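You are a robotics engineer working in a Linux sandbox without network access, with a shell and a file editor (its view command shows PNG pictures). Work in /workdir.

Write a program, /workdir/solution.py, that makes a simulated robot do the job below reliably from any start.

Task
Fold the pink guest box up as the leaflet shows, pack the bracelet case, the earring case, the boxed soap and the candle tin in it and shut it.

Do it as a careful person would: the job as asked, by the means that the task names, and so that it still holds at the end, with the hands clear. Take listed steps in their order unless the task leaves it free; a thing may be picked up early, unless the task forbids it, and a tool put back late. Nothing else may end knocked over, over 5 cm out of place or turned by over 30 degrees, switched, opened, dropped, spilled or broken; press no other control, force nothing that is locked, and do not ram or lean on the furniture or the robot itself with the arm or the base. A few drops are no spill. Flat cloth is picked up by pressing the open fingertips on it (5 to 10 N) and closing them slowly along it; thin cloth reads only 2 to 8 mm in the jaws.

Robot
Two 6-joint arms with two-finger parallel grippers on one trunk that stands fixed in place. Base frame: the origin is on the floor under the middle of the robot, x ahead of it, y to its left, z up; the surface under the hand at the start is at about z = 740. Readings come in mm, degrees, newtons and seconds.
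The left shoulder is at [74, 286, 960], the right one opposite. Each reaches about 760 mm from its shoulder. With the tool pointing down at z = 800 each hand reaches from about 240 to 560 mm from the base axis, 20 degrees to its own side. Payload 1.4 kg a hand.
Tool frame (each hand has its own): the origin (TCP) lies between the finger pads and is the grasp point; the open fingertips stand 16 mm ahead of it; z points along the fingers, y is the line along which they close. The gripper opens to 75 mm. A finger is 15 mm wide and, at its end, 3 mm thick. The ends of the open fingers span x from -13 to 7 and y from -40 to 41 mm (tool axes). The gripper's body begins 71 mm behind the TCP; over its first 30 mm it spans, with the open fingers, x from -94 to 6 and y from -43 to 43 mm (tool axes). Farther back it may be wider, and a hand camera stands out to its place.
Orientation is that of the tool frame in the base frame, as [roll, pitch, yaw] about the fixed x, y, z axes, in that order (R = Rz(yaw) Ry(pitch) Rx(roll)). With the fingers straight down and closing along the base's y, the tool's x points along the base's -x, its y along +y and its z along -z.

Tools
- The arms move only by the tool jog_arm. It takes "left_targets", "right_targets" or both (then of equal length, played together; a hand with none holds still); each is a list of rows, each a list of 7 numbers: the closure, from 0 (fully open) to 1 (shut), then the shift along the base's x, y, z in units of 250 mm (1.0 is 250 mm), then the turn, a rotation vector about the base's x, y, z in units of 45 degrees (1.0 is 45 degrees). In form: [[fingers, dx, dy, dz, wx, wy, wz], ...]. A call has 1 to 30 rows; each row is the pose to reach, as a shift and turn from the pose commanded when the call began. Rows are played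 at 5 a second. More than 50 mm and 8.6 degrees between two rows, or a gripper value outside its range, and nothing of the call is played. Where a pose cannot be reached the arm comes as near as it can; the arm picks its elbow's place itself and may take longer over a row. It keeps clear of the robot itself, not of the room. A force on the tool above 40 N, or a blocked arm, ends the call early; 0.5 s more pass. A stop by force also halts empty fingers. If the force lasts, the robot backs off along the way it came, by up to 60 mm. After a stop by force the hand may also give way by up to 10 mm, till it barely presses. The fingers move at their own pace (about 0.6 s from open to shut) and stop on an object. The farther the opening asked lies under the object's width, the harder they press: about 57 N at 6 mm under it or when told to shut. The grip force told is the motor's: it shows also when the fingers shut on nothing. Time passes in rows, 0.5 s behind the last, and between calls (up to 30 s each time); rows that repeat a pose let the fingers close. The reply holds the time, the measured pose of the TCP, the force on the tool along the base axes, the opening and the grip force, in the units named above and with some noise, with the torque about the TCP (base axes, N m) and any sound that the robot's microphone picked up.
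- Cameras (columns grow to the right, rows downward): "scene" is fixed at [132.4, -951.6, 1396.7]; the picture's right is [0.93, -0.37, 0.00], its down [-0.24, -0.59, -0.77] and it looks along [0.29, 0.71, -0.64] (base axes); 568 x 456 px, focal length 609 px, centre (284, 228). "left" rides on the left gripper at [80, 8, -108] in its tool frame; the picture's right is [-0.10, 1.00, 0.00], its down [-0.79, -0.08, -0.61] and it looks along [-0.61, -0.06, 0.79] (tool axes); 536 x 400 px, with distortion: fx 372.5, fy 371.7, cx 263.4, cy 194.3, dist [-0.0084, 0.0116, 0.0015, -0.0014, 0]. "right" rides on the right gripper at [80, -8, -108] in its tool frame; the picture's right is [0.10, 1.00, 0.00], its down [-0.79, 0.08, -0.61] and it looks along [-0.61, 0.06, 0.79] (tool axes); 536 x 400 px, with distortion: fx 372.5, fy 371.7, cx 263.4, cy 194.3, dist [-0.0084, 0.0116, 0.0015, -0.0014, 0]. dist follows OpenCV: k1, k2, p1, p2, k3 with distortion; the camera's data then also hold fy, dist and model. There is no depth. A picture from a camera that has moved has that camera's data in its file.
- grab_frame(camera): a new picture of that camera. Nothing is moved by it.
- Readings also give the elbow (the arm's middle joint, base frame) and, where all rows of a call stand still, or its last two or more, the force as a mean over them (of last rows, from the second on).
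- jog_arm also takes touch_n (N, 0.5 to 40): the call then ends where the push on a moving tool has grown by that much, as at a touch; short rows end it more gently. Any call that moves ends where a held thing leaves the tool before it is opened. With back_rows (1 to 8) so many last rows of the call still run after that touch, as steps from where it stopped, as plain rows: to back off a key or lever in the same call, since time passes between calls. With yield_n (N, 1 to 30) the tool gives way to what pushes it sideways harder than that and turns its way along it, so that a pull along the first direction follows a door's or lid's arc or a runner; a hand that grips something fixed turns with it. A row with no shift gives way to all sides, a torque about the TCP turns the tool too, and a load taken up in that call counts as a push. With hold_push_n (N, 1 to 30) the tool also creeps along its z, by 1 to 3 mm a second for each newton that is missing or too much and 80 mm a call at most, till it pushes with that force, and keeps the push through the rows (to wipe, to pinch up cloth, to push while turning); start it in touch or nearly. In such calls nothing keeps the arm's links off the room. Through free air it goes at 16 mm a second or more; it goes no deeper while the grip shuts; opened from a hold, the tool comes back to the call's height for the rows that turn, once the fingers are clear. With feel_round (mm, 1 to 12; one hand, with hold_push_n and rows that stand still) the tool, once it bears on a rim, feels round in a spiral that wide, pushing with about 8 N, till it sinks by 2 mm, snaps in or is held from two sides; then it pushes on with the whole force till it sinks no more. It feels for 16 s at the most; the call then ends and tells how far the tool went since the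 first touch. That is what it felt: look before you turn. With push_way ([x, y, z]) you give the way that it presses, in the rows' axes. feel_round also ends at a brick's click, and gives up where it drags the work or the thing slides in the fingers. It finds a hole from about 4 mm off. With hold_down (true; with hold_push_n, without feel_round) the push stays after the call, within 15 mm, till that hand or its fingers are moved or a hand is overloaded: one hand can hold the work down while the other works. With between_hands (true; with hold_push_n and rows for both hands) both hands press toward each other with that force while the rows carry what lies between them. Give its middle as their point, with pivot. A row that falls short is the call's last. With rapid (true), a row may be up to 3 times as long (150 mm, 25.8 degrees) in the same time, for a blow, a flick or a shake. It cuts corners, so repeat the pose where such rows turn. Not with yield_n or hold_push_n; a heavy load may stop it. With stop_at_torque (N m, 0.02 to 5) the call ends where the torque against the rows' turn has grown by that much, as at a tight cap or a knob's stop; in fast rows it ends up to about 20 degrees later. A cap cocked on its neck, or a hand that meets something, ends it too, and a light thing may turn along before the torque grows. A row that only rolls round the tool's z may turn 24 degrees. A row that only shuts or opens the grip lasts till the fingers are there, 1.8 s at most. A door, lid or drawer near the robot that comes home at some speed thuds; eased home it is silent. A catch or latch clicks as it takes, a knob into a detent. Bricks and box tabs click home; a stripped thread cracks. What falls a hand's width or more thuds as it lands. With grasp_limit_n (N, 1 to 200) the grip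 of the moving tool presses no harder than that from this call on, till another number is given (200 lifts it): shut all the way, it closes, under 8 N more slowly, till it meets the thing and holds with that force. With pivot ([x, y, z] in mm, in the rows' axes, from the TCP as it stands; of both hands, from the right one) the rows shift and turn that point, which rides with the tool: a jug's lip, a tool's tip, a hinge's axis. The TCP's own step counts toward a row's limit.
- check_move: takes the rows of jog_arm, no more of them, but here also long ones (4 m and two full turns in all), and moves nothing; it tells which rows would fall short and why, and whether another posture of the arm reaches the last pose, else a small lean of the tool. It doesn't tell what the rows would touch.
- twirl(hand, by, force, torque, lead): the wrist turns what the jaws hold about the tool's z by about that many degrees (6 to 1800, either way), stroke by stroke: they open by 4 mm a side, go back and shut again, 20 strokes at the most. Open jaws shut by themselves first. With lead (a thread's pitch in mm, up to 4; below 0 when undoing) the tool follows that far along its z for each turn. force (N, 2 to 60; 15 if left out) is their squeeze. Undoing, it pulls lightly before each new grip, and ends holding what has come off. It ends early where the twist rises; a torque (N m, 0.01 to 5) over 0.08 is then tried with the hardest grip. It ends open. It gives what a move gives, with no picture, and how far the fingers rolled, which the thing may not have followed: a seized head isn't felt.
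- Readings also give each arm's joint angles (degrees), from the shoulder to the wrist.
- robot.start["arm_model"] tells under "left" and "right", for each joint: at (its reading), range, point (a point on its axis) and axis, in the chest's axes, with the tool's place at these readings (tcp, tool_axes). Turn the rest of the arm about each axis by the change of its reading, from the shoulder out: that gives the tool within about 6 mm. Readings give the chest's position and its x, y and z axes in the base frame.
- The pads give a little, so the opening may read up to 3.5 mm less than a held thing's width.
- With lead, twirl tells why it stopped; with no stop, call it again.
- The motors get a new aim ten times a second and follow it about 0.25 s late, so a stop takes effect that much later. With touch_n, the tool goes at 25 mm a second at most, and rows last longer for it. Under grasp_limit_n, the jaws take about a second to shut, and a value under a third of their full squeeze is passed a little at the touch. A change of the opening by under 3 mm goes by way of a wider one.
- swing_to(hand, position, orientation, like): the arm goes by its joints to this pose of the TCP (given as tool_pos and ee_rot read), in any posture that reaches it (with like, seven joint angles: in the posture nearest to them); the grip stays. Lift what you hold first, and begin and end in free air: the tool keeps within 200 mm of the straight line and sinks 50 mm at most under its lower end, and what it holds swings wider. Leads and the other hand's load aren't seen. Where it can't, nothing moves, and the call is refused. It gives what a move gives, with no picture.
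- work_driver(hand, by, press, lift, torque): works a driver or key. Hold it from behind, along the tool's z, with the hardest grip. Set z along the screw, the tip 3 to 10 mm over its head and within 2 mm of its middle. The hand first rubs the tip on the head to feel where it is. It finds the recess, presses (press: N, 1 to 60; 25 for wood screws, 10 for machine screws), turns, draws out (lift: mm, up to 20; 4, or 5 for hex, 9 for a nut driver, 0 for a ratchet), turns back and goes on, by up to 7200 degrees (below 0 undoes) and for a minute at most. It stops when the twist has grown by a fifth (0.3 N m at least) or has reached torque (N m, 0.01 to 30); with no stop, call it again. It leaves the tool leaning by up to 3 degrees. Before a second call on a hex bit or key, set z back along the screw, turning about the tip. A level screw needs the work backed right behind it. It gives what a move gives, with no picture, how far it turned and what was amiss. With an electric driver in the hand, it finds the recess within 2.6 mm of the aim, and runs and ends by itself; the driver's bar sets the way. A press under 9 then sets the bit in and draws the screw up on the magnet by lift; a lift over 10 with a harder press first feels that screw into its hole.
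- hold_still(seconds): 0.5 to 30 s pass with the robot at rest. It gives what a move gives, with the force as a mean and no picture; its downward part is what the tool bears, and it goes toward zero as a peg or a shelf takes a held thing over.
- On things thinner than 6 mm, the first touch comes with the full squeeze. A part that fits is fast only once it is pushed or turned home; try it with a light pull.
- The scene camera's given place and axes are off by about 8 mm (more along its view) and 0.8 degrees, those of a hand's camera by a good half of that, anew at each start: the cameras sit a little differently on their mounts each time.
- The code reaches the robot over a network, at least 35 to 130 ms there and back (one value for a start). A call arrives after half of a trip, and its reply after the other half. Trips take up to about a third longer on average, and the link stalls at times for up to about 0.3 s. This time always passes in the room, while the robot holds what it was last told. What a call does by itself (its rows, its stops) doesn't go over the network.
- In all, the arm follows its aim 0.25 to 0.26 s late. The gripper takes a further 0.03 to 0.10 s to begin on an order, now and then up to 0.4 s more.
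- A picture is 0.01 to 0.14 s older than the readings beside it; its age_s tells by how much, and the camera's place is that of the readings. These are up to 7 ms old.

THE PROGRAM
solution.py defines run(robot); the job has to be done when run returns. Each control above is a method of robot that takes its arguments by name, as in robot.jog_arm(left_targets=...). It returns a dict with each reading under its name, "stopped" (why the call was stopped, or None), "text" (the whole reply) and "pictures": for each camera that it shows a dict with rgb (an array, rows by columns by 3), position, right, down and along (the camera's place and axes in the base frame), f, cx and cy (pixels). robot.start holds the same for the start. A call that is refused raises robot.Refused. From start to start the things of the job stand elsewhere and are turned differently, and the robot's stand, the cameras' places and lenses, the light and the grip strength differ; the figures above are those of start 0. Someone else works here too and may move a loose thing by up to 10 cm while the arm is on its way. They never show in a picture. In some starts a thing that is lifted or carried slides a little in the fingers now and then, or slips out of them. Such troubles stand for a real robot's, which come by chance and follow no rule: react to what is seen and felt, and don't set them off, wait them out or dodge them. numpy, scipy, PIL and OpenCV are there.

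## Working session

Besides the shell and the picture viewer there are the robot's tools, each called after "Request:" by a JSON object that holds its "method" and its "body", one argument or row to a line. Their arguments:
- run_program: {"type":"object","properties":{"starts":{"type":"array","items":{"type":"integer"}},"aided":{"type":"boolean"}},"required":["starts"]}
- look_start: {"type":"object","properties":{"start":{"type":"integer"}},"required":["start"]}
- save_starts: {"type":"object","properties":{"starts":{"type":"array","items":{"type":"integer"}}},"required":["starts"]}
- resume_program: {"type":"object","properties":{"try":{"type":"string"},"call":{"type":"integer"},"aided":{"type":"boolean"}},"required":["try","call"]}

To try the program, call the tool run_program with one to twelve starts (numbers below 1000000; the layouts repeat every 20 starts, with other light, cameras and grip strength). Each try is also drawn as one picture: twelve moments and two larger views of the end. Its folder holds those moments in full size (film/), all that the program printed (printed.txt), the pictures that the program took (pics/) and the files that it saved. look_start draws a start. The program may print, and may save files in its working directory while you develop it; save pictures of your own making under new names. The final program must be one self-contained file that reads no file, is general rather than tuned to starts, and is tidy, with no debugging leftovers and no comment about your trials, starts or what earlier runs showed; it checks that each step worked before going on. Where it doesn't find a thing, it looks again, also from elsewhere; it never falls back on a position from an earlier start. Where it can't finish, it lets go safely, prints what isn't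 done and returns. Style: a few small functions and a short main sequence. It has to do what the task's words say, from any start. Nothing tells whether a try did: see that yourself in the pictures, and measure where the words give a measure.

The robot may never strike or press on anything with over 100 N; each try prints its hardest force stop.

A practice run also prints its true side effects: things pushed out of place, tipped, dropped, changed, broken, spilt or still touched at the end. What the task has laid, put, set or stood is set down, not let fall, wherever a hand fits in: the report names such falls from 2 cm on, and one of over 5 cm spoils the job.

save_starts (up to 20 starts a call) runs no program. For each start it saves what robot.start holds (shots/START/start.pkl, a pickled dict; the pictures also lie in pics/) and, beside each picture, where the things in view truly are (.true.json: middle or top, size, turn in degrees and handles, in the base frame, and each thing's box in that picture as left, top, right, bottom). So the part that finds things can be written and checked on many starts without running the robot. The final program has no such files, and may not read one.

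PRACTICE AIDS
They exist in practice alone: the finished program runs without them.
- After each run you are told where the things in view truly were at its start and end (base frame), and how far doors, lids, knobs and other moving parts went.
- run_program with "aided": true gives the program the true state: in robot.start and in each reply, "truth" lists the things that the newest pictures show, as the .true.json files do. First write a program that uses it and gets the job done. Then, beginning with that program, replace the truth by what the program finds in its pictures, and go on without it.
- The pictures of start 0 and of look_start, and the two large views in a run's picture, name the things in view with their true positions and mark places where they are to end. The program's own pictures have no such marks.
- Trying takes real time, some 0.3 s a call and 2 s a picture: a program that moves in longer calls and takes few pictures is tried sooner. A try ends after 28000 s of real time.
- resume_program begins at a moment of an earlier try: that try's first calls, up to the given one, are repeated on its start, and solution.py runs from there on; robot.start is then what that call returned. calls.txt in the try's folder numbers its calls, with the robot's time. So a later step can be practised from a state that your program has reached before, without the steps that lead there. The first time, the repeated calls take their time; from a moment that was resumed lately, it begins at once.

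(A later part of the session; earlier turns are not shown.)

Request:
{"method": "run_program", "body": {
  "starts": [121,123,124,126,127,132,133,137],
  "aided": true
}}

```text
start 121: the program ran to its end; ended at 226 s after 192 calls; force stops 0; side effects: none; picture: runs/053_start121/film.png
truly, at the start (base frame, mm): pink guest box middle [348.0, -128.0, 750.0], turned 180.0 degrees; bracelet case middle [362.0, 338.0, 751.0], turned 158.0 degrees; pink guest box inside top [348.0, -130.0, 752.0], turned 180.0 degrees; earring case middle [194.0, 127.0, 762.0], turned -8.0 degrees; boxed soap middle [253.0, 223.0, 760.0], turned 48.0 degrees; pink guest box back wall middle [348.0, -247.0, 750.0], turned to -0.0 degrees (shut 90.0, open 0.0); pink guest box inner wall middle [348.0, 49.0, 750.0], turned to 0.0 degrees (shut 90.0, open 0.0); pink guest box wall top middle [348.0, 20.0, 750.0], turned to -0.0 degrees (shut 90.0, open 0.0); packing board middle [348.0, -150.0, 744.0], turned -90.0 degrees; pink guest box left back ear middle [461.0, -246.0, 750.0], turned to 0.0 degrees (shut 90.0, open 0.0); pink guest box front wall middle [348.0, -10.0, 750.0], turned to -0.0 degrees (shut 90.0, open 0.0); pink guest box left side middle [461.0, -128.0, 750.0], turned to 0.0 degrees (shut 90.0, open 0.0); pink guest box right front ear middle [235.0, -11.0, 750.0], turned to -0.0 degrees (shut 90.0, open 0.0); pink guest box right back ear middle [235.0, -246.0, 750.0], turned to 0.0 degrees (shut 90.0, open 0.0); pink guest box lid middle [348.0, -360.0, 750.0], turned to 0.0 degrees (shut 90.0, open 0.0); pink guest box left lid wing middle [451.0, -363.0, 750.0], turned to 0.0 degrees (shut 90.0, open 0.0)
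truly, at the end (base frame, mm): pink guest box middle [348.0, -128.0, 750.0], turned 180.0 degrees; bracelet case middle [362.0, 338.0, 751.0], turned 158.0 degrees; pink guest box inside top [348.0, -130.0, 752.0], turned 180.0 degrees; earring case middle [194.0, 127.0, 762.0], turned -8.0 degrees; boxed soap middle [253.0, 223.0, 760.0], turned 48.0 degrees; candle tin middle [289.0, -539.0, 762.0], turned 160.0 degrees; pink guest box right lid wing middle [245.0, -363.0, 750.0], turned to 0.0 degrees (shut 90.0, open 0.0); pink guest box right back ear middle [235.0, -246.0, 750.0], turned to 0.0 degrees (shut 90.0, open 0.0); pink guest box inner wall middle [348.0, 49.0, 750.0], turned to 0.0 degrees (shut 90.0, open 0.0); pink guest box lid middle [348.0, -360.0, 750.0], turned to 0.0 degrees (shut 90.0, open 0.0); pink guest box back wall middle [348.0, -247.0, 750.0], turned to -0.0 degrees (shut 90.0, open 0.0); pink guest box wall top middle [348.0, 20.0, 750.0], turned to -0.0 degrees (shut 90.0, open 0.0); pink guest box front wall middle [348.0, -10.0, 750.0], turned to -0.0 degrees (shut 90.0, open 0.0); pink guest box right front ear middle [235.0, -11.0, 750.0], turned to -0.0 degrees (shut 90.0, open 0.0); pink guest box right side middle [235.0, -128.0, 750.0], turned to 0.0 degrees (shut 90.0, open 0.0); pink guest box lid flap middle [348.0, -468.0, 750.0], turned to 0.0 degrees (shut 90.0, open 0.0)
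truly, parts that move: pink guest box back wall turns from 90 (shut) to 0 (open) degrees: -0 at the start, -0 to -0 on the way, -0 at the end; pink guest box inner wall turns from 90 (shut) to 0 (open) degrees: 0 at the start, 0 to 0 on the way, 0 at the end; pink guest box wall top turns from 90 (shut) to 0 (open) degrees: -0 at the start, -0 to -0 on the way, -0 at the end; pink guest box left back ear turns from 90 (shut) to 0 (open) degrees: 0 at the start, 0 to 0 on the way, 0 at the end; pink guest box front wall turns from 90 (shut) to 0 (open) degrees: -0 at the start, -0 to -0 on the way, -0 at the end; pink guest box left side turns from 90 (shut) to 0 (open) degrees: 0 at the start, 0 to 0 on the way, 0 at the end; pink guest box right front ear turns from 90 (shut) to 0 (open) degrees: -0 at the start, -0 to -0 on the way, -0 at the end; pink guest box right back ear turns from 90 (shut) to 0 (open) degrees: 0 at the start, 0 to 0 on the way, 0 at the end

start 123: the program ran to its end; ended at 217 s after 121 calls; force stops 0; side effects: guest box front is still touched; guest box left side is still touched; picture: runs/053_start123/film.png
truly, at the start (base frame, mm): pink guest box middle [298.0, -178.0, 750.0], turned 180.0 degrees; bracelet case middle [278.0, 227.0, 760.0], turned -147.0 degrees; pink guest box inside top [298.0, -180.0, 752.0], turned 180.0 degrees; earring case middle [258.0, 77.0, 762.0], turned -139.0 degrees; boxed soap middle [481.0, 60.0, 756.0], turned -156.0 degrees; candle tin middle [256.0, -619.0, 762.0], turned -97.0 degrees; pink guest box inner wall middle [298.0, -1.0, 750.0], turned to 0.0 degrees (shut 90.0, open 0.0); pink guest box wall top middle [298.0, -30.0, 750.0], turned to -0.0 degrees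 (shut 90.0, open 0.0); pink guest box front wall middle [298.0, -60.0, 750.0], turned to -0.0 degrees (shut 90.0, open 0.0); pink guest box back wall middle [298.0, -297.0, 750.0], turned to -0.0 degrees (shut 90.0, open 0.0); packing board middle [298.0, -200.0, 744.0], turned -90.0 degrees; pink guest box left front ear middle [411.0, -61.0, 750.0], turned to -0.0 degrees (shut 90.0, open 0.0); pink guest box left back ear middle [411.0, -296.0, 750.0], turned to 0.0 degrees (shut 90.0, open 0.0); pink guest box left side middle [411.0, -178.0, 750.0], turned to -0.0 degrees (shut 90.0, open 0.0); pink guest box lid middle [298.0, -410.0, 750.0], turned to 0.0 degrees (shut 90.0, open 0.0); pink guest box left lid wing middle [401.0, -413.0, 750.0], turned to 0.0 degrees (shut 90.0, open 0.0)
truly, at the end (base frame, mm): pink guest box middle [287.0, -179.0, 750.0], turned 180.0 degrees; bracelet case middle [278.0, 227.0, 760.0], turned -147.0 degrees; pink guest box inside top [287.0, -181.0, 752.0], turned 180.0 degrees; boxed soap middle [481.0, 60.0, 756.0], turned -156.0 degrees; candle tin middle [256.0, -619.0, 762.0], turned -97.0 degrees; pink guest box front wall middle [288.0, -61.0, 750.0], turned to -0.1 degrees (shut 90.0, open 0.0); packing board middle [298.0, -200.0, 744.0], turned -90.0 degrees; pink guest box inner wall middle [289.0, -1.0, 751.0], turned to -0.0 degrees (shut 90.0, open 0.0); pink guest box left side middle [351.0, -179.0, 765.0], turned to 146.4 degrees (shut 90.0, open 0.0); pink guest box back wall middle [286.0, -297.0, 750.0], turned to 0.0 degrees (shut 90.0, open 0.0); pink guest box left back ear middle [357.0, -295.0, 775.0], turned to -23.7 degrees (shut 90.0, open 0.0); pink guest box right side middle [174.0, -178.0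, 750.0], turned to 0.0 degrees (shut 90.0, open 0.0); pink guest box right back ear middle [173.0, -296.0, 751.0], turned to 0.1 degrees (shut 90.0, open 0.0); pink guest box lid middle [285.0, -410.0, 750.0], turned to -0.0 degrees (shut 90.0, open 0.0); pink guest box left lid wing middle [388.0, -414.0, 751.0], turned to 0.0 degrees (shut 90.0, open 0.0); pink guest box right lid wing middle [183.0, -413.0, 751.0], turned to -0.0 degrees (shut 90.0, open 0.0)
truly, parts that move: pink guest box inner wall turns from 90 (shut) to 0 (open) degrees: 0 at the start, 0 to 0 on the way, -0 at the end; pink guest box wall top turns from 90 (shut) to 0 (open) degrees: -0 at the start, -0 to 0.4 on the way, 0.4 at the end; pink guest box front wall turns from 90 (shut) to 0 (open) degrees: -0 at the start, -0.1 to 0.1 on the way, -0.1 at the end; pink guest box back wall turns from 90 (shut) to 0 (open) degrees: -0 at the start, -0 to 0.2 on the way, 0 at the end; pink guest box left front ear turns from 90 (shut) to 0 (open) degrees: -0 at the start, -23.4 to -0 on the way, -23.4 at the end; pink guest box left back ear turns from 90 (shut) to 0 (open) degrees: 0 at the start, -23.7 to 0.1 on the way, -23.7 at the end; pink guest box left side turns from 90 (shut) to 0 (open) degrees: -0 at the start, -0 to 146.4 on the way, 146.4 at the end; pink guest box lid turns from 90 (shut) to 0 (open) degrees: 0 at the start, -0.1 to 0 on the way, -0 at the end

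start 124: the program ran to its end; ended at 1288 s after 603 calls; force stops 0; side effects: none; picture: runs/053_start124/film.png
truly, at the start (base frame, mm): pink guest box middle [282.0, -139.0, 750.0], turned 180.0 degrees; bracelet case middle [315.0, 296.0, 758.0], turned 128.0 degrees; pink guest box inside top [282.0, -141.0, 752.0], turned 180.0 degrees; earring case middle [276.0, 151.0, 762.0], turned -112.0 degrees; boxed soap middle [366.0, 106.0, 760.0], turned -152.0 degrees; candle tin middle [350.0, -575.0, 762.0], turned 50.0 degrees; pink guest box left back ear middle [394.0, -258.0, 750.0], turned to 0.0 degrees (shut 90.0, open 0.0); pink guest box left side middle [395.0, -140.0, 750.0], turned to -0.0 degrees (shut 90.0, open 0.0); pink guest box back wall middle [281.0, -258.0, 750.0], turned to -0.0 degrees (shut 90.0, open 0.0); packing board middle [282.0, -161.0, 744.0], turned -90.0 degrees; pink guest box inner wall middle [283.0, 38.0, 750.0], turned to 0.0 degrees (shut 90.0, open 0.0); pink guest box left lid wing middle [383.0, -375.0, 750.0], turned to 0.0 degrees (shut 90.0, open 0.0); pink guest box wall top middle [283.0, 9.0, 750.0], turned to -0.0 degrees (shut 90.0, open 0.0); pink guest box lid middle [281.0, -371.0, 750.0], turned to 0.0 degrees (shut 90.0, open 0.0); pink guest box front wall middle [283.0, -21.0, 750.0], turned to -0.0 degrees (shut 90.0, open 0.0); guest box leaflet middle [606.0, -125.0, 873.0], turned -97.0 degrees
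truly, at the end (base frame, mm): pink guest box middle [380.0, -23.0, 750.0], turned 179.0 degrees; pink guest box inside top [380.0, -25.0, 752.0], turned 179.0 degrees; pink guest box wall top middle [381.0, 65.0, 804.0], turned to 88.8 degrees (shut 90.0, open 0.0); packing board middle [282.0, -161.0, 744.0], turned -90.0 degrees; pink guest box right back ear middle [322.0, -111.0, 777.0], turned to 89.5 degrees (shut 90.0, open 0.0); pink guest box back wall middle [379.0, -116.0, 777.0], turned to 87.9 degrees (shut 90.0, open 0.0); pink guest box front wall middle [381.0, 68.0, 777.0], turned to 89.5 degrees (shut 90.0, open 0.0); pink guest box inner wall middle [381.0, 61.0, 778.0], turned to 90.4 degrees (shut 90.0, open 0.0); pink guest box lid flap middle [381.0, 57.0, 775.0], turned to 85.7 degrees (shut 90.0, open 0.0); pink guest box lid middle [380.0, -30.0, 800.0], turned to 94.1 degrees (shut 90.0, open 0.0); pink guest box right side middle [294.0, -23.0, 777.0], turned to 89.6 degrees (shut 90.0, open 0.0); pink guest box left lid wing middle [461.0, -28.0, 779.0], turned to 92.6 degrees (shut 90.0, open 0.0); pink guest box left side middle [467.0, -24.0, 777.0], turned to 90.1 degrees (shut 90.0, open 0.0); guest box leaflet middle [613.0, -124.0, 873.0], turned -96.0 degrees; pink polishing cloth middle [541.0, -634.0, 779.0]
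truly, parts that move: pink guest box left back ear turns from 90 (shut) to 0 (open) degrees: 0 at the start, -55.7 to 156.8 on the way, 90.1 at the end; pink guest box left side turns from 90 (shut) to 0 (open) degrees: -0 at the start, -0 to 155.1 on the way, 90.1 at the end; pink guest box back wall turns from 90 (shut) to 0 (open) degrees: -0 at the start, -0.3 to 90.5 on the way, 87.9 at the end; pink guest box inner wall turns from 90 (shut) to 0 (open) degrees: 0 at the start, 0 to 110.5 on the way, 90.4 at the end; pink guest box left lid wing turns from 90 (shut) to 0 (open) degrees: 0 at the start, 0 to 160 on the way, 92.6 at the end; pink guest box wall top turns from 90 (shut) to 0 (open) degrees: -0 at the start, -0 to 97.5 on the way, 88.8 at the end; pink guest box lid turns from 90 (shut) to 0 (open) degrees: 0 at the start, -1.6 to 94.1 on the way, 94.1 at the end; pink guest box front wall turns from 90 (shut) to 0 (open) degrees: -0 at the start, -0.3 to 90.1 on the way, 89.5 at the end

start 126: the program ran to its end; ended at 1025 s after 487 calls; force stops 0; side effects: none; picture: runs/053_start126/film.png
truly, at the start (base frame, mm): pink guest box middle [448.0, -28.0, 750.0], turned 179.0 degrees; bracelet case middle [542.0, 348.0, 760.0], turned -179.0 degrees; pink guest box inside top [448.0, -30.0, 752.0], turned 179.0 degrees; earring case middle [311.0, 179.0, 762.0], turned -176.0 degrees; boxed soap middle [405.0, 372.0, 760.0], turned 118.0 degrees; candle tin middle [414.0, -431.0, 762.0], turned -20.0 degrees; pink guest box right back ear middle [333.0, -143.0, 750.0], turned to 0.0 degrees (shut 90.0, open 0.0); pink guest box right side middle [335.0, -26.0, 750.0], turned to 0.0 degrees (shut 90.0, open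 0.0); pink guest box back wall middle [446.0, -146.0, 750.0], turned to -0.0 degrees (shut 90.0, open 0.0); packing board middle [448.0, -50.0, 744.0], turned -91.0 degrees; pink guest box inner wall middle [452.0, 150.0, 750.0], turned to 0.0 degrees (shut 90.0, open 0.0); pink guest box right lid wing middle [341.0, -260.0, 750.0], turned to 0.0 degrees (shut 90.0, open 0.0); pink guest box wall top middle [451.0, 120.0, 750.0], turned to -0.0 degrees (shut 90.0, open 0.0); pink guest box right front ear middle [338.0, 92.0, 750.0], turned to -0.0 degrees (shut 90.0, open 0.0); pink guest box front wall middle [451.0, 90.0, 750.0], turned to -0.0 degrees (shut 90.0, open 0.0); pink guest box lid middle [443.0, -259.0, 750.0], turned to 0.0 degrees (shut 90.0, open 0.0)
truly, at the end (base frame, mm): pink guest box middle [419.0, -22.0, 750.0], turned 180.0 degrees; pink guest box wall top middle [419.0, 67.0, 804.0], turned to 87.8 degrees (shut 90.0, open 0.0); pink guest box front wall middle [419.0, 70.0, 777.0], turned to 89.5 degrees (shut 90.0, open 0.0); pink guest box inner wall middle [419.0, 63.0, 778.0], turned to 91.4 degrees (shut 90.0, open 0.0); pink guest box right back ear middle [361.0, -110.0, 777.0], turned to 89.7 degrees (shut 90.0, open 0.0); pink guest box back wall middle [419.0, -115.0, 777.0], turned to 87.7 degrees (shut 90.0, open 0.0); pink guest box lid middle [419.0, -29.0, 801.0], turned to 93.9 degrees (shut 90.0, open 0.0); pink guest box right side middle [332.0, -22.0, 777.0], turned to 89.6 degrees (shut 90.0, open 0.0); pink guest box right lid wing middle [337.0, -26.0, 780.0], turned to 90.0 degrees (shut 90.0, open 0.0); packing board middle [448.0, -50.0, 744.0], turned -91.0 degrees; pink guest box left side middle [505.0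, -22.0, 777.0], turned to 89.6 degrees (shut 90.0, open 0.0); pink polishing cloth middle [691.0, -534.0, 779.0]; guest box leaflet middle [776.0, -100.0, 873.0], turned -92.0 degrees
truly, parts that move: pink guest box right back ear turns from 90 (shut) to 0 (open) degrees: 0 at the start, -74.2 to 156.7 on the way, 89.7 at the end; pink guest box right side turns from 90 (shut) to 0 (open) degrees: 0 at the start, 0 to 159.8 on the way, 89.6 at the end; pink guest box back wall turns from 90 (shut) to 0 (open) degrees: -0 at the start, -0.4 to 90.6 on the way, 87.7 at the end; pink guest box inner wall turns from 90 (shut) to 0 (open) degrees: 0 at the start, -0.4 to 107 on the way, 91.4 at the end; pink guest box right lid wing turns from 90 (shut) to 0 (open) degrees: 0 at the start, 0 to 161.8 on the way, 90 at the end; pink guest box wall top turns from 90 (shut) to 0 (open) degrees: -0 at the start, -0 to 97.1 on the way, 87.8 at the end; pink guest box right front ear turns from 90 (shut) to 0 (open) degrees: -0 at the start, -74.3 to 150 on the way, 89.6 at the end; pink guest box front wall turns from 90 (shut) to 0 (open) degrees: -0 at the start, -0.2 to 90.4 on the way, 89.5 at the end

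start 127: the program ran to its end; ended at 1016 s after 468 calls; force stops 2, the hardest at 63 N; side effects: none; picture: runs/053_start127/film.png
truly, at the start (base frame, mm): pink guest box middle [437.0, -130.0, 750.0], turned -179.0 degrees; bracelet case middle [398.0, 242.0, 760.0], turned -168.0 degrees; pink guest box inside top [437.0, -132.0, 752.0], turned -179.0 degrees; earring case middle [346.0, 342.0, 753.0], turned 101.0 degrees; boxed soap middle [541.0, 215.0, 760.0], turned 92.0 degrees; candle tin middle [571.0, -512.0, 762.0], turned -60.0 degrees; pink guest box right front ear middle [323.0, -14.0, 750.0], turned to -0.0 degrees (shut 90.0, open 0.0); pink guest box inner wall middle [435.0, 47.0, 750.0], turned to 0.0 degrees (shut 90.0, open 0.0); pink guest box wall top middle [435.0, 18.0, 750.0], turned to -0.0 degrees (shut 90.0, open 0.0); pink guest box right lid wing middle [336.0, -366.0, 750.0], turned to 0.0 degrees (shut 90.0, open 0.0); pink guest box front wall middle [436.0, -12.0, 750.0], turned to -0.0 degrees (shut 90.0, open 0.0); pink guest box lid flap middle [440.0, -470.0, 750.0], turned to 0.0 degrees (shut 90.0, open 0.0); pink guest box lid middle [439.0, -361.0, 750.0], turned to 0.0 degrees (shut 90.0, open 0.0); pink guest box right side middle [324.0, -131.0, 750.0], turned to 0.0 degrees (shut 90.0, open 0.0); pink guest box right back ear middle [325.0, -249.0, 750.0], turned to 0.0 degrees (shut 90.0, open 0.0); pink guest box left front ear middle [549.0, -12.0, 750.0], turned to -0.0 degrees (shut 90.0, open 0.0)
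truly, at the end (base frame, mm): pink guest box middle [421.0, -27.0, 750.0], turned -179.0 degrees; pink guest box wall top middle [420.0, 62.0, 804.0], turned to 86.6 degrees (shut 90.0, open 0.0); pink guest box front wall middle [420.0, 65.0, 777.0], turned to 89.5 degrees (shut 90.0, open 0.0); pink guest box back wall middle [422.0, -119.0, 777.0], turned to 87.8 degrees (shut 90.0, open 0.0); pink guest box right back ear middle [365.0, -115.0, 777.0], turned to 90.2 degrees (shut 90.0, open 0.0); packing board middle [437.0, -152.0, 744.0], turned -89.0 degrees; pink guest box inner wall middle [420.0, 58.0, 778.0], turned to 92.6 degrees (shut 90.0, open 0.0); pink guest box lid middle [421.0, -34.0, 800.0], turned to 94.2 degrees (shut 90.0, open 0.0); pink guest box right lid wing middle [339.0, -32.0, 780.0], turned to 90.4 degrees (shut 90.0, open 0.0); pink guest box right side middle [334.0, -28.0, 777.0], turned to 89.8 degrees (shut 90.0, open 0.0); pink guest box left lid wing middle [500.0, -30.0, 780.0], turned to 99.4 degrees (shut 90.0, open 0.0); pink guest box left side middle [508.0, -26.0, 777.0], turned to 89.7 degrees (shut 90.0, open 0.0); guest box leaflet middle [769.0, -104.0, 873.0], turned -94.0 degrees
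truly, parts that move: pink guest box right front ear turns from 90 (shut) to 0 (open) degrees: -0 at the start, -66.7 to 150.1 on the way, 89.6 at the end; pink guest box inner wall turns from 90 (shut) to 0 (open) degrees: 0 at the start, -0.4 to 111.8 on the way, 92.6 at the end; pink guest box wall top turns from 90 (shut) to 0 (open) degrees: -0 at the start, -0 to 96.8 on the way, 86.6 at the end; pink guest box right lid wing turns from 90 (shut) to 0 (open) degrees: 0 at the start, 0 to 161.5 on the way, 90.4 at the end; pink guest box front wall turns from 90 (shut) to 0 (open) degrees: -0 at the start, -0.1 to 90.3 on the way, 89.5 at the end; pink guest box lid flap turns from 90 (shut) to 0 (open) degrees: 0 at the start, 0 to 120.7 on the way, 85.6 at the end; pink guest box lid turns from 90 (shut) to 0 (open) degrees: 0 at the start, -4.7 to 94.2 on the way, 94.2 at the end; pink guest box right side turns from 90 (shut) to 0 (open) degrees: 0 at the start, 0 to 157.4 on the way, 89.8 at the end

start 132: the program ran to its end; ended at 440 s after 213 calls; force stops 0; side effects: none; picture: runs/053_start132/film.png
truly, at the start (base frame, mm): pink guest box middle [493.0, -57.0, 750.0], turned 179.0 degrees; bracelet case middle [379.0, 294.0, 760.0], turned -4.0 degrees; pink guest box inside top [493.0, -58.0, 752.0], turned 179.0 degrees; earring case middle [471.0, 206.0, 762.0], turned -119.0 degrees; boxed soap middle [572.0, 376.0, 757.0], turned -115.0 degrees; candle tin middle [606.0, -427.0, 762.0], turned -88.0 degrees; pink guest box right front ear middle [381.0, 62.0, 750.0], turned to -0.0 degrees (shut 90.0, open 0.0); pink guest box right lid wing middle [388.0, -290.0, 750.0], turned to 0.0 degrees (shut 90.0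, open 0.0); pink guest box inner wall middle [495.0, 121.0, 750.0], turned to 0.0 degrees (shut 90.0, open 0.0); pink guest box wall top middle [495.0, 92.0, 750.0], turned to -0.0 degrees (shut 90.0, open 0.0); pink guest box lid flap middle [489.0, -396.0, 750.0], turned to 0.0 degrees (shut 90.0, open 0.0); pink guest box front wall middle [494.0, 62.0, 750.0], turned to -0.0 degrees (shut 90.0, open 0.0); pink guest box lid middle [490.0, -288.0, 750.0], turned to 0.0 degrees (shut 90.0, open 0.0); pink guest box right side middle [380.0, -55.0, 750.0], turned to -0.0 degrees (shut 90.0, open 0.0); pink guest box right back ear middle [379.0, -173.0, 750.0], turned to 0.0 degrees (shut 90.0, open 0.0); pink guest box left front ear middle [607.0, 60.0, 750.0], turned to -0.0 degrees (shut 90.0, open 0.0)
truly, at the end (base frame, mm): pink guest box middle [341.0, -56.0, 751.0], turned 167.0 degrees; bracelet case middle [379.0, 294.0, 760.0], turned -4.0 degrees; pink guest box inside top [340.0, -57.0, 753.0], turned 167.0 degrees; earring case middle [471.0, 206.0, 762.0], turned -119.0 degrees; boxed soap middle [572.0, 376.0, 757.0], turned -115.0 degrees; candle tin middle [606.0, -427.0, 762.0], turned -88.0 degrees; pink guest box left lid wing middle [387.0, -308.0, 764.0], turned to 0.0 degrees (shut 90.0, open 0.0); pink guest box lid middle [290.0, -281.0, 739.0], turned to 0.0 degrees (shut 90.0, open 0.0); pink guest box left back ear middle [400.0, -192.0, 792.0], turned to -0.7 degrees (shut 90.0, open 0.0); pink guest box right front ear middle [260.0, 77.0, 757.0], turned to -35.4 degrees (shut 90.0, open 0.0); pink guest box lid flap middle [267.0, -387.0, 733.0], turned to 0.0 degrees (shut 90.0, open 0.0); pink guest box back wall middle [315.0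, -171.0, 745.0], turned to 0.1 degrees (shut 90.0, open 0.0); pink guest box right side middle [252.0, -36.0, 756.0], turned to 88.5 degrees (shut 90.0, open 0.0); pink guest box right lid wing middle [193.0, -262.0, 713.0], turned to 0.0 degrees (shut 90.0, open 0.0); pink guest box front wall middle [366.0, 59.0, 758.0], turned to 0.4 degrees (shut 90.0, open 0.0); pink guest box wall top middle [373.0, 89.0, 760.0], turned to 0.0 degrees (shut 90.0, open 0.0)
truly, parts that move: pink guest box right front ear turns from 90 (shut) to 0 (open) degrees: -0 at the start, -68.4 to -0 on the way, -35.4 at the end; pink guest box right lid wing turns from 90 (shut) to 0 (open) degrees: 0 at the start, 0 to 0 on the way, 0 at the end; pink guest box inner wall turns from 90 (shut) to 0 (open) degrees: 0 at the start, 0 to 0 on the way, 0 at the end; pink guest box wall top turns from 90 (shut) to 0 (open) degrees: -0 at the start, -0 to -0 on the way, 0 at the end; pink guest box lid flap turns from 90 (shut) to 0 (open) degrees: 0 at the start, 0 to 0 on the way, 0 at the end; pink guest box front wall turns from 90 (shut) to 0 (open) degrees: -0 at the start, -0 to 0.4 on the way, 0.4 at the end; pink guest box lid turns from 90 (shut) to 0 (open) degrees: 0 at the start, -0.2 to 0 on the way, 0 at the end; pink guest box right side turns from 90 (shut) to 0 (open) degrees: -0 at the start, -0 to 157.9 on the way, 88.5 at the end

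start 133: the program ran to its end; ended at 1894 s after 1116 calls; force stops 0; side effects: none; picture: runs/053_start133/film.png
truly, at the start (base frame, mm): pink guest box middle [398.0, -78.0, 750.0], turned 180.0 degrees; bracelet case middle [375.0, 212.0, 760.0], turned 105.0 degrees; pink guest box inside top [398.0, -80.0, 752.0], turned 180.0 degrees; earring case middle [251.0, 156.0, 762.0], turned -141.0 degrees; boxed soap middle [488.0, 259.0, 760.0], turned 160.0 degrees; candle tin middle [533.0, -512.0, 762.0], turned 7.0 degrees; pink guest box right front ear middle [285.0, 39.0, 750.0], turned to -0.0 degrees (shut 90.0, open 0.0); pink guest box inner wall middle [398.0, 99.0, 750.0], turned to 0.0 degrees (shut 90.0, open 0.0); pink guest box wall top middle [398.0, 70.0, 750.0], turned to -0.0 degrees (shut 90.0, open 0.0); pink guest box front wall middle [398.0, 40.0, 750.0], turned to -0.0 degrees (shut 90.0, open 0.0); pink guest box right back ear middle [285.0, -196.0, 750.0], turned to 0.0 degrees (shut 90.0, open 0.0); pink guest box right side middle [285.0, -78.0, 750.0], turned to 0.0 degrees (shut 90.0, open 0.0); pink guest box back wall middle [398.0, -197.0, 750.0], turned to -0.0 degrees (shut 90.0, open 0.0); pink guest box left front ear middle [511.0, 39.0, 750.0], turned to -0.0 degrees (shut 90.0, open 0.0); packing board middle [398.0, -100.0, 744.0], turned -90.0 degrees; pink guest box right lid wing middle [295.0, -313.0, 750.0], turned to 0.0 degrees (shut 90.0, open 0.0)
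truly, at the end (base frame, mm): pink guest box middle [400.0, -27.0, 750.0], turned 179.0 degrees; bracelet case middle [399.0, -24.0, 763.0], turned -1.0 degrees; pink guest box inside top [400.0, -28.0, 752.0], turned 179.0 degrees; earring case middle [360.0, -71.0, 765.0], turned -91.0 degrees; boxed soap middle [396.0, 23.0, 763.0], turned 180.0 degrees; candle tin middle [533.0, -512.0, 762.0], turned 7.0 degrees; pink guest box lid flap middle [396.0, -333.0, 847.0], turned to 69.0 degrees (shut 90.0, open 0.0); pink polishing cloth middle [649.0, -580.0, 779.0]; pink guest box wall top middle [401.0, 62.0, 804.0], turned to 90.1 degrees (shut 90.0, open 0.0); pink guest box right front ear middle [344.0, 62.0, 777.0], turned to 89.6 degrees (shut 90.0, open 0.0); pink guest box front wall middle [401.0, 65.0, 777.0], turned to 89.5 degrees (shut 90.0, open 0.0); pink guest box inner wall middle [401.0, 58.0, 777.0], turned to 89.1 degrees (shut 90.0, open 0.0); pink guest box left lid wing middle [477.0, -248.0, 818.0], turned to 93.5 degrees (shut 90.0, open 0.0); yellow dusting cloth middle [659.0, -680.0, 785.0]; pink guest box lid middle [397.0, -250.0, 797.0], turned to -1.7 degrees (shut 90.0, open 0.0); cloth basket middle [731.0, -599.0, 780.0], turned -92.0 degrees
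truly, parts that move: pink guest box right front ear turns from 90 (shut) to 0 (open) degrees: -0 at the start, -71.1 to 149.7 on the way, 89.6 at the end; pink guest box inner wall turns from 90 (shut) to 0 (open) degrees: 0 at the start, -1.2 to 110.6 on the way, 89.1 at the end; pink guest box wall top turns from 90 (shut) to 0 (open) degrees: -0 at the start, -0 to 97.2 on the way, 90.1 at the end; pink guest box front wall turns from 90 (shut) to 0 (open) degrees: -0 at the start, -0.2 to 90 on the way, 89.5 at the end; pink guest box right back ear turns from 90 (shut) to 0 (open) degrees: 0 at the start, -71 to 157.2 on the way, 89.3 at the end; pink guest box right side turns from 90 (shut) to 0 (open) degrees: 0 at the start, 0 to 158.8 on the way, 90 at the end; pink guest box back wall turns from 90 (shut) to 0 (open) degrees: -0 at the start, -0.3 to 20.5 on the way, 20.5 at the end; pink guest box left front ear turns from 90 (shut) to 0 (open) degrees: -0 at the start, -65 to 150.7 on the way, 89.6 at the end

start 137: the program ran to its end; ended at 1033 s after 476 calls; force stops 1, the hardest at 40 N; side effects: none; picture: runs/053_start137/film.png
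truly, at the start (base frame, mm): pink guest box middle [348.0, -28.0, 750.0], turned 180.0 degrees; bracelet case middle [478.0, 340.0, 760.0], turned 69.0 degrees; pink guest box inside top [348.0, -30.0, 752.0], turned 180.0 degrees; candle tin middle [366.0, -557.0, 753.0], turned 57.0 degrees; pink guest box inner wall middle [348.0, 149.0, 750.0], turned to 0.0 degrees (shut 90.0, open 0.0); pink guest box right side middle [235.0, -28.0, 750.0], turned to 0.0 degrees (shut 90.0, open 0.0); pink guest box wall top middle [348.0, 120.0, 750.0], turned to -0.0 degrees (shut 90.0, open 0.0); packing board middle [348.0, -50.0, 744.0], turned -90.0 degrees; pink guest box front wall middle [348.0, 90.0, 750.0], turned to -0.0 degrees (shut 90.0, open 0.0); pink guest box right back ear middle [235.0, -146.0, 750.0], turned to 0.0 degrees (shut 90.0, open 0.0); pink guest box back wall middle [348.0, -147.0, 750.0], turned to -0.0 degrees (shut 90.0, open 0.0); pink guest box left front ear middle [461.0, 89.0, 750.0], turned to -0.0 degrees (shut 90.0, open 0.0); pink guest box right front ear middle [235.0, 89.0, 750.0], turned to -0.0 degrees (shut 90.0, open 0.0); pink guest box left side middle [461.0, -28.0, 750.0], turned to 0.0 degrees (shut 90.0, open 0.0); pink guest box left back ear middle [461.0, -146.0, 750.0], turned to 0.0 degrees (shut 90.0, open 0.0); pink guest box right lid wing middle [245.0, -263.0, 750.0], turned to 0.0 degrees (shut 90.0, open 0.0)
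truly, at the end (base frame, mm): pink guest box middle [387.0, -21.0, 750.0], turned -179.0 degrees; pink guest box wall top middle [386.0, 68.0, 804.0], turned to 89.6 degrees (shut 90.0, open 0.0); pink guest box right back ear middle [331.0, -110.0, 777.0], turned to 89.6 degrees (shut 90.0, open 0.0); pink guest box back wall middle [388.0, -113.0, 777.0], turned to 87.8 degrees (shut 90.0, open 0.0); pink guest box inner wall middle [386.0, 64.0, 777.0], turned to 89.6 degrees (shut 90.0, open 0.0); pink guest box lid middle [387.0, -28.0, 800.0], turned to 94.4 degrees (shut 90.0, open 0.0); packing board middle [348.0, -50.0, 744.0], turned -90.0 degrees; pink guest box right lid wing middle [305.0, -26.0, 779.0], turned to 90.3 degrees (shut 90.0, open 0.0); pink guest box right side middle [300.0, -22.0, 777.0], turned to 89.9 degrees (shut 90.0, open 0.0); pink guest box left side middle [473.0, -20.0, 777.0], turned to 89.9 degrees (shut 90.0, open 0.0); pink polishing cloth middle [591.0, -534.0, 779.0]; guest box leaflet middle [669.0, -56.0, 873.0], turned -103.0 degrees
truly, parts that move: pink guest box inner wall turns from 90 (shut) to 0 (open) degrees: 0 at the start, -0.7 to 109.6 on the way, 89.6 at the end; pink guest box right side turns from 90 (shut) to 0 (open) degrees: 0 at the start, 0 to 158.5 on the way, 89.9 at the end; pink guest box wall top turns from 90 (shut) to 0 (open) degrees: -0 at the start, -0 to 97.2 on the way, 89.6 at the end; pink guest box front wall turns from 90 (shut) to 0 (open) degrees: -0 at the start, -0.3 to 90.5 on the way, 89.5 at the end; pink guest box right back ear turns from 90 (shut) to 0 (open) degrees: 0 at the start, -69.7 to 157.8 on the way, 89.6 at the end; pink guest box back wall turns from 90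 (shut) to 0 (open) degrees: -0 at the start, -0.3 to 90.5 on the way, 87.8 at the end; pink guest box left front ear turns from 90 (shut) to 0 (open) degrees: -0 at the start, -74.4 to 150 on the way, 89.6 at the end; pink guest box right front ear turns from 90 (shut) to 0 (open) degrees: -0 at the start, -69.7 to 150.2 on the way, 89.6 at the end
```

```bash
cd /workdir; for s in 121 123 132; do echo == $s; cut -c1-220 runs/053_start$s/log.txt | tail -42; done
```

```text
== 121
blank 2.1647952586206896 [ 336. -108.    0.] 0.0
TRUE base [ 348. -128.  752.] -0.0
left 12 [-12.15  24.96  -2.82   0.15  -0.45   0.32  -0.02  -0.62  -0.23  -0.14  -1.16   0.28  -3.49  -1.9    0.31   0.13   0.11   0.02   0.     0.05  -0.02   0.44   0.71   0.  ] [0.7 0.5 0.5 0.9 0.6 1.1 0.8 1.2 0.8 0.7 0
   ! 43 ["right hand out of reach, approached as far as the arm can: row 5 (row 5: the arm would meet the robot's body; short by 22.0 mm and 5.0 degrees)"]
RETRY HeldUp('the right arm could not swing') ['attempt', 'get_ready', 'calibrate', 'varied_views', 'fly', 'swing']
44 retry [0. 0.] 0   
blank 2.1683526400862068 [ 336. -108.    0.] 0.0
TRUE base [ 348. -128.  752.] -0.0
left 12 [-12.    25.78  -2.83   0.31  -0.47   0.3   -0.02  -0.6   -0.14  -0.17  -1.29   0.34  -3.24  -1.97   1.04   0.11   0.07   0.02   0.     0.04  -0.03   0.37   0.73   0.  ] [1.  0.6 0.5 1.2 0.6 1.1 1.6 0.9 0.9 0.8 1
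   ! 91 ["right hand out of reach, approached as far as the arm can: row 6 (row 6: the arm would meet the robot's body; short by 22.0 mm and 5.0 degrees)"]
RETRY HeldUp('the right arm could not swing') ['attempt', 'get_ready', 'calibrate', 'varied_views', 'fly', 'swing']
92 retry [0. 0.] 0   
blank 2.1711500987787358 [ 336. -108.    0.] 0.0
TRUE base [ 348. -128.  752.] -0.0
left 12 [-12.41  25.74  -3.12   0.3   -0.42   0.33  -0.02  -0.55  -0.14  -0.27  -1.22   0.27  -3.42  -1.84   0.51   0.15   0.07   0.02   0.     0.04  -0.03   0.43   0.72   0.  ] [0.6 0.9 0.5 0.9 1.  1.  1.1 1.2 0.6 0.9 0
   ! 139 ["right hand out of reach, approached as far as the arm can: row 6 (row 6: the arm would meet the robot's body; short by 21.0 mm and 5.0 degrees)"]
RETRY HeldUp('the right arm could not swing') ['attempt', 'get_ready', 'calibrate', 'varied_views', 'fly', 'swing']
140 retry [0. 0.] 0   
blank 2.1561238326149423 [ 336. -108.    0.] 0.0
TRUE base [ 348. -128.  752.] -0.0
left 12 [-11.66  25.57  -2.43   0.24  -0.55   0.32  -0.02  -0.34  -0.24  -0.31  -1.27   0.34  -3.34  -1.9   -0.11   0.12   0.08   0.02   0.     0.04  -0.01   0.37   0.7    0.  ] [0.8 0.6 0.5 1.2 0.7 1.1 0.9 1.2 0.7 0.9 0
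   ! 187 ["right hand out of reach, approached as far as the arm can: row 5 (row 5: the arm would meet the robot's body; short by 21.0 mm and 5.0 degrees)"]
FAILED finding the blank HeldUp('the right arm could not swing') ['attempt', 'get_ready', 'calibrate', 'varied_views', 'fly', 'swing']
188 end [0. 0.] 0   
KEPT failed 188 220.6 cpu 45
== 123
blank 1.5204531537323296 [ 288. -176.    0.] -4.0
TRUE base [ 298. -178.  752.] -0.0
left 12 [ 5.04  5.92 -4.15  0.36 -0.75 -4.24  0.04  0.17 -0.23  3.99  0.84  4.29 -1.16  2.29  1.19 -0.42 -0.12 -0.14  0.    0.    0.04  0.22  0.66  0.  ] [0.6 1.3 1.7 0.5 1.6 0.7 1.5 0.4 1.2 0.8 0.9 0.5]
   camera [-0.4  1.1 -0.4  0.  -0.1  0.3] 135 76 0.32
right 11 [-8.79 -3.08 -0.52 -0.16 -0.72 -4.55 -0.07  0.86 -0.67  0.28 -2.22  0.12 -2.01  1.63 -7.69 -0.33  0.12 -0.02  0.   -0.01 -0.03  0.45  0.74  0.  ] [0.7 0.8 0.7 0.7 0.6 1.2 1.4 0.8 0.7 0.7 0.6]
KEPT get_ready 59 74.7 cpu 17
    confirm bracelet [-20. 406.   9.] 0.68 0.63 err [-0.2  1.   0.5] -0 tilt 2/0
    confirm candle t [ -42. -443.   10.] 0.66 0.66 err [-0.1 -1.6  0.2] 0 tilt 1/0
    confirm earring  [-41. 257.  10.] 0.64 0.59 err [-0.9  1.8  0.1] 0 tilt 3/0
    confirm boxed so [184. 239.   6.] 0.63 0.65 err [1.  1.4 1.6] -0 tilt 6/8
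KEPT find_items 91 148.8 cpu 61
94 edge [1. 0.] 0   | r [108. -65.  -4.] off [ 2.  1. -2.] w 66 g 8 f [ 5.  0. 15.]
96 held [1. 0.] 0  Sf=10 | r [ 84. -65.   3.] off [-22.   1.   4.] w 25 g 0 f [ 1.  1. 10.]
101 see [ 1. -0.] -0.0 q0.74 err [ 1.  -0.5] -0.0 Sf=10/10
104 edge [2. 0.] 0   | r [109. -63.  -4.] off [ 2.  3. -2.] w 64 g 9 f [-2. -2. 16.]
106 held [-9. -1.] 0  Sf=38 | r [ 97. -63.  10.] off [-9.  4. 11.] w 49 g 10 f [ 2. -0. 12.]
112 see [-9. -0.] 0.1 q0.85 err [0.1 0.9] 0.1 Sf=19/20
   ! 117 ["right hand out of reach, approached as far as the arm can: row 29 (row 29: the arm would meet the robot's body; short by 5.0 mm and 1.0 degrees)"]
RETRY HeldUp('the right arm fell short') ['attempt', 'fold_sides', 'fold_up', 'sweep', 'move', 'play']
117 retry [-10.  -1.] 0  Sf=142 Eff=-9 Ebf=-9 
   ! 118 ["right hand out of reach, approached as far as the arm can: row 5 (row 5: the arm would meet the robot's body; short by 6.0 mm and 0.0 degrees)"]
RETRY HeldUp('the right arm fell short') ['attempt', 'free', 'move', 'play']
118 retry [-10.  -1.] 0  Sf=145 Eff=-18 Ebf=-18 
   ! 119 ["right hand out of reach, approached as far as the arm can: row 5 (row 5: the arm would meet the robot's body; short by 12.0 mm and 0.0 degrees)"]
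RETRY HeldUp('the right arm fell short') ['attempt', 'free', 'move', 'play']
119 retry [-11.  -1.] 0  Eff=-21 Ebf=-21 
   ! 120 ["right hand out of reach, approached as far as the arm can: row 5 (row 5: the arm would meet the robot's body; short by 9.0 mm and 0.0 degrees)"]
FAILED folding the sides HeldUp('the right arm fell short') ['attempt', 'free', 'move', 'play']
120 end [-11.  -1.] 0   
KEPT failed 120 215.4 cpu 68
   ! 121 ["right hand out of reach, approached as far as the arm can: row 5 (row 5: the arm would meet the robot's body; short by 11.0 mm and 0.0 degrees)"]
== 132
    confirm candle t [ 120. -369.   10.] 0.58 0.68 err [ 1.9 -0.8 -0.4] -0 tilt 1/0
KEPT find_items 91 154.3 cpu 67
94 edge [-1.  1.] -0   | r [-112.  -66.   -4.] off [-6. -0. -2.] w 63 g 9 f [-4. -1. 18.]
96 held [-1.  1.] -0   | r [-90. -65.   5.] off [16.  1.  6.] w 23 g 0 f [ 8.  2. 13.]
101 see [-3.  2.] -0.2 q0.50 err [-1.9  0.7] 0.1 Sn=2/1
103 see [-3.  2.] -0.3 q0.54 err [-1.6  0.9] -0.0 Sn=2/1
106 edge [-2.  1.] -0   | r [-115.  -63.   -4.] off [-6.  0. -2.] w 61 g 12 f [-2. -2. 18.]
108 held [-1. -0.] -0  Sn=15 | r [-90. -65.   1.] off [19. -1.  2.] w 5 g 0 f [-1.  0. 16.]
113 see [-2.  0.] -0.4 q0.52 err [-0.7  0.4] -0.1 Sn=18/15
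115 see [-2.  0.] -0.4 q0.54 err [-1.4  0.4] -0.2 Sn=18/15
120 top [0. 0.] 1  Sn=147 Efn=-27 Ebn=-27 | r [-12. -66.  20.] off [ 2. -1.  2.] w 75 g 2 f [-8. -1. 18.]
127 see [-0.  1.] 0.5 q0.74 err [-0.4  0.6] -0.3 Sn=90/90 Efn=-34/-36 Ebn=-32/-33
bring [493.1 -52.1] [-114.6   -0.7    0. ] 0
134 see [-114.    4.] -0.5 q0.74 err [-3.2  2.5] -0.2 Sn=89/89
137 edge [-110.    2.] -0   | r [ -8. -60.  -4.] off [ 1.  3. -3.] w 69 g 10 f [ 0.  1. 17.]
139 held [-110.    2.] -0  Sn=89 Ebn=-33 | r [-35. -61.   1.] off [-27.   2.   2.] w 16 g 0 f [-4.  1. 18.]
144 see [-112.    3.] -0.3 q0.64 err [-2.   1.5] -0.0 Sf=0/0
147 edge [-110.    2.] -0   | r [ -5. -64.  -4.] off [ 1. -0. -3.] w 65 g 12 f [-0.  0. 17.]
149 held [-110.    2.] -0  Sf=5 | r [-31. -65.   2.] off [-25.  -1.   3.] w 17 g 0 f [-2.  1. 16.]
154 see [-112.    2.] -0.3 q0.73 err [-1.5  1.2] -0.1 Sf=5/5
157 edge [-109.    1.] -0   | r [ -4. -66.  -4.] off [ 1. -1. -3.] w 65 g 14 f [-2. -2. 17.]
159 held [-112.    2.] -0  Sf=17 | r [-23. -66.   2.] off [-18.  -2.   3.] w 21 g 0 f [-3.  1. 13.]
164 see [-114.    2.] -0.3 q0.60 err [-1.6  1.4] -0.0 Sf=18/17
   ! 169 ['stopped in row 30 (right hand): the arm was blocked (hand on something outside); the commanded pose is now the measured one']
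RETRY HeldUp('stopped in row 30 (right hand): the arm was blocked (hand on something outside); the commanded pose is now the measured one') ['attempt', 'fold_sides', 'fold_up', 'sweep', 'move', 'play', 'heed']
169 retry [-142.   -3.] -10  Sf=82 Efn=-35 
179 see [-149.   23.] -12.7 q0.19 err [ 2.7 23.6] -0.4 Sn=67/88 Efn=5/-35 Ebn=-18/-33
181 see [-129.   12.] -13.0 q0.38 err [23.  12.7] -0.8 Sn=50/88 Efn=-5/-35 Ebn=-7/-33
183 see [-135.   -1.] -13.1 q0.32 err [16.7  0.1] -0.9 Sn=54/88 Efn=-6/-35 Ebn=-13/-33
RETRY Failed('the box does not look as expected') ['attempt', 'see']
183 retry [-152.   -1.] -12 15  
192 see [-152.   17.] -12.6 q0.20 err [ 0.2 17.9] -0.3 Sn=69/88 Efn=3/-35 Ebn=-32/-33
194 see [-129.    8.] -13.1 q0.38 err [22.7  9.3] -0.8 Sn=50/88 Efn=-6/-35 Ebn=-8/-33
196 see [-139.   -4.] -13.2 q0.25 err [12.7 -3.1] -1.0 Sn=56/88 Efn=-11/-35 Ebn=-16/-33
RETRY Failed('the box does not look as expected') ['attempt', 'see']
196 retry [-152.   -1.] -12 15  
205 see [-144.   30.] -13.0 q0.17 err [ 7.6 31.4] -0.7 Sn=65/88 Efn=5/-35 Ebn=-10/-33
207 see [-129.   11.] -13.0 q0.38 err [22.9 12.4] -0.8 Sn=50/88 Efn=-5/-35 Ebn=-9/-33
209 see [-135.   -5.] -13.3 q0.30 err [16.7 -4.5] -1.0 Sn=53/88 Efn=-11/-35 Ebn=-16/-33
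FAILED folding the sides Failed('the box does not look as expected') ['attempt', 'see']
209 end [-152.   -1.] -12 15  
KEPT failed 209 427.2 cpu 153
```

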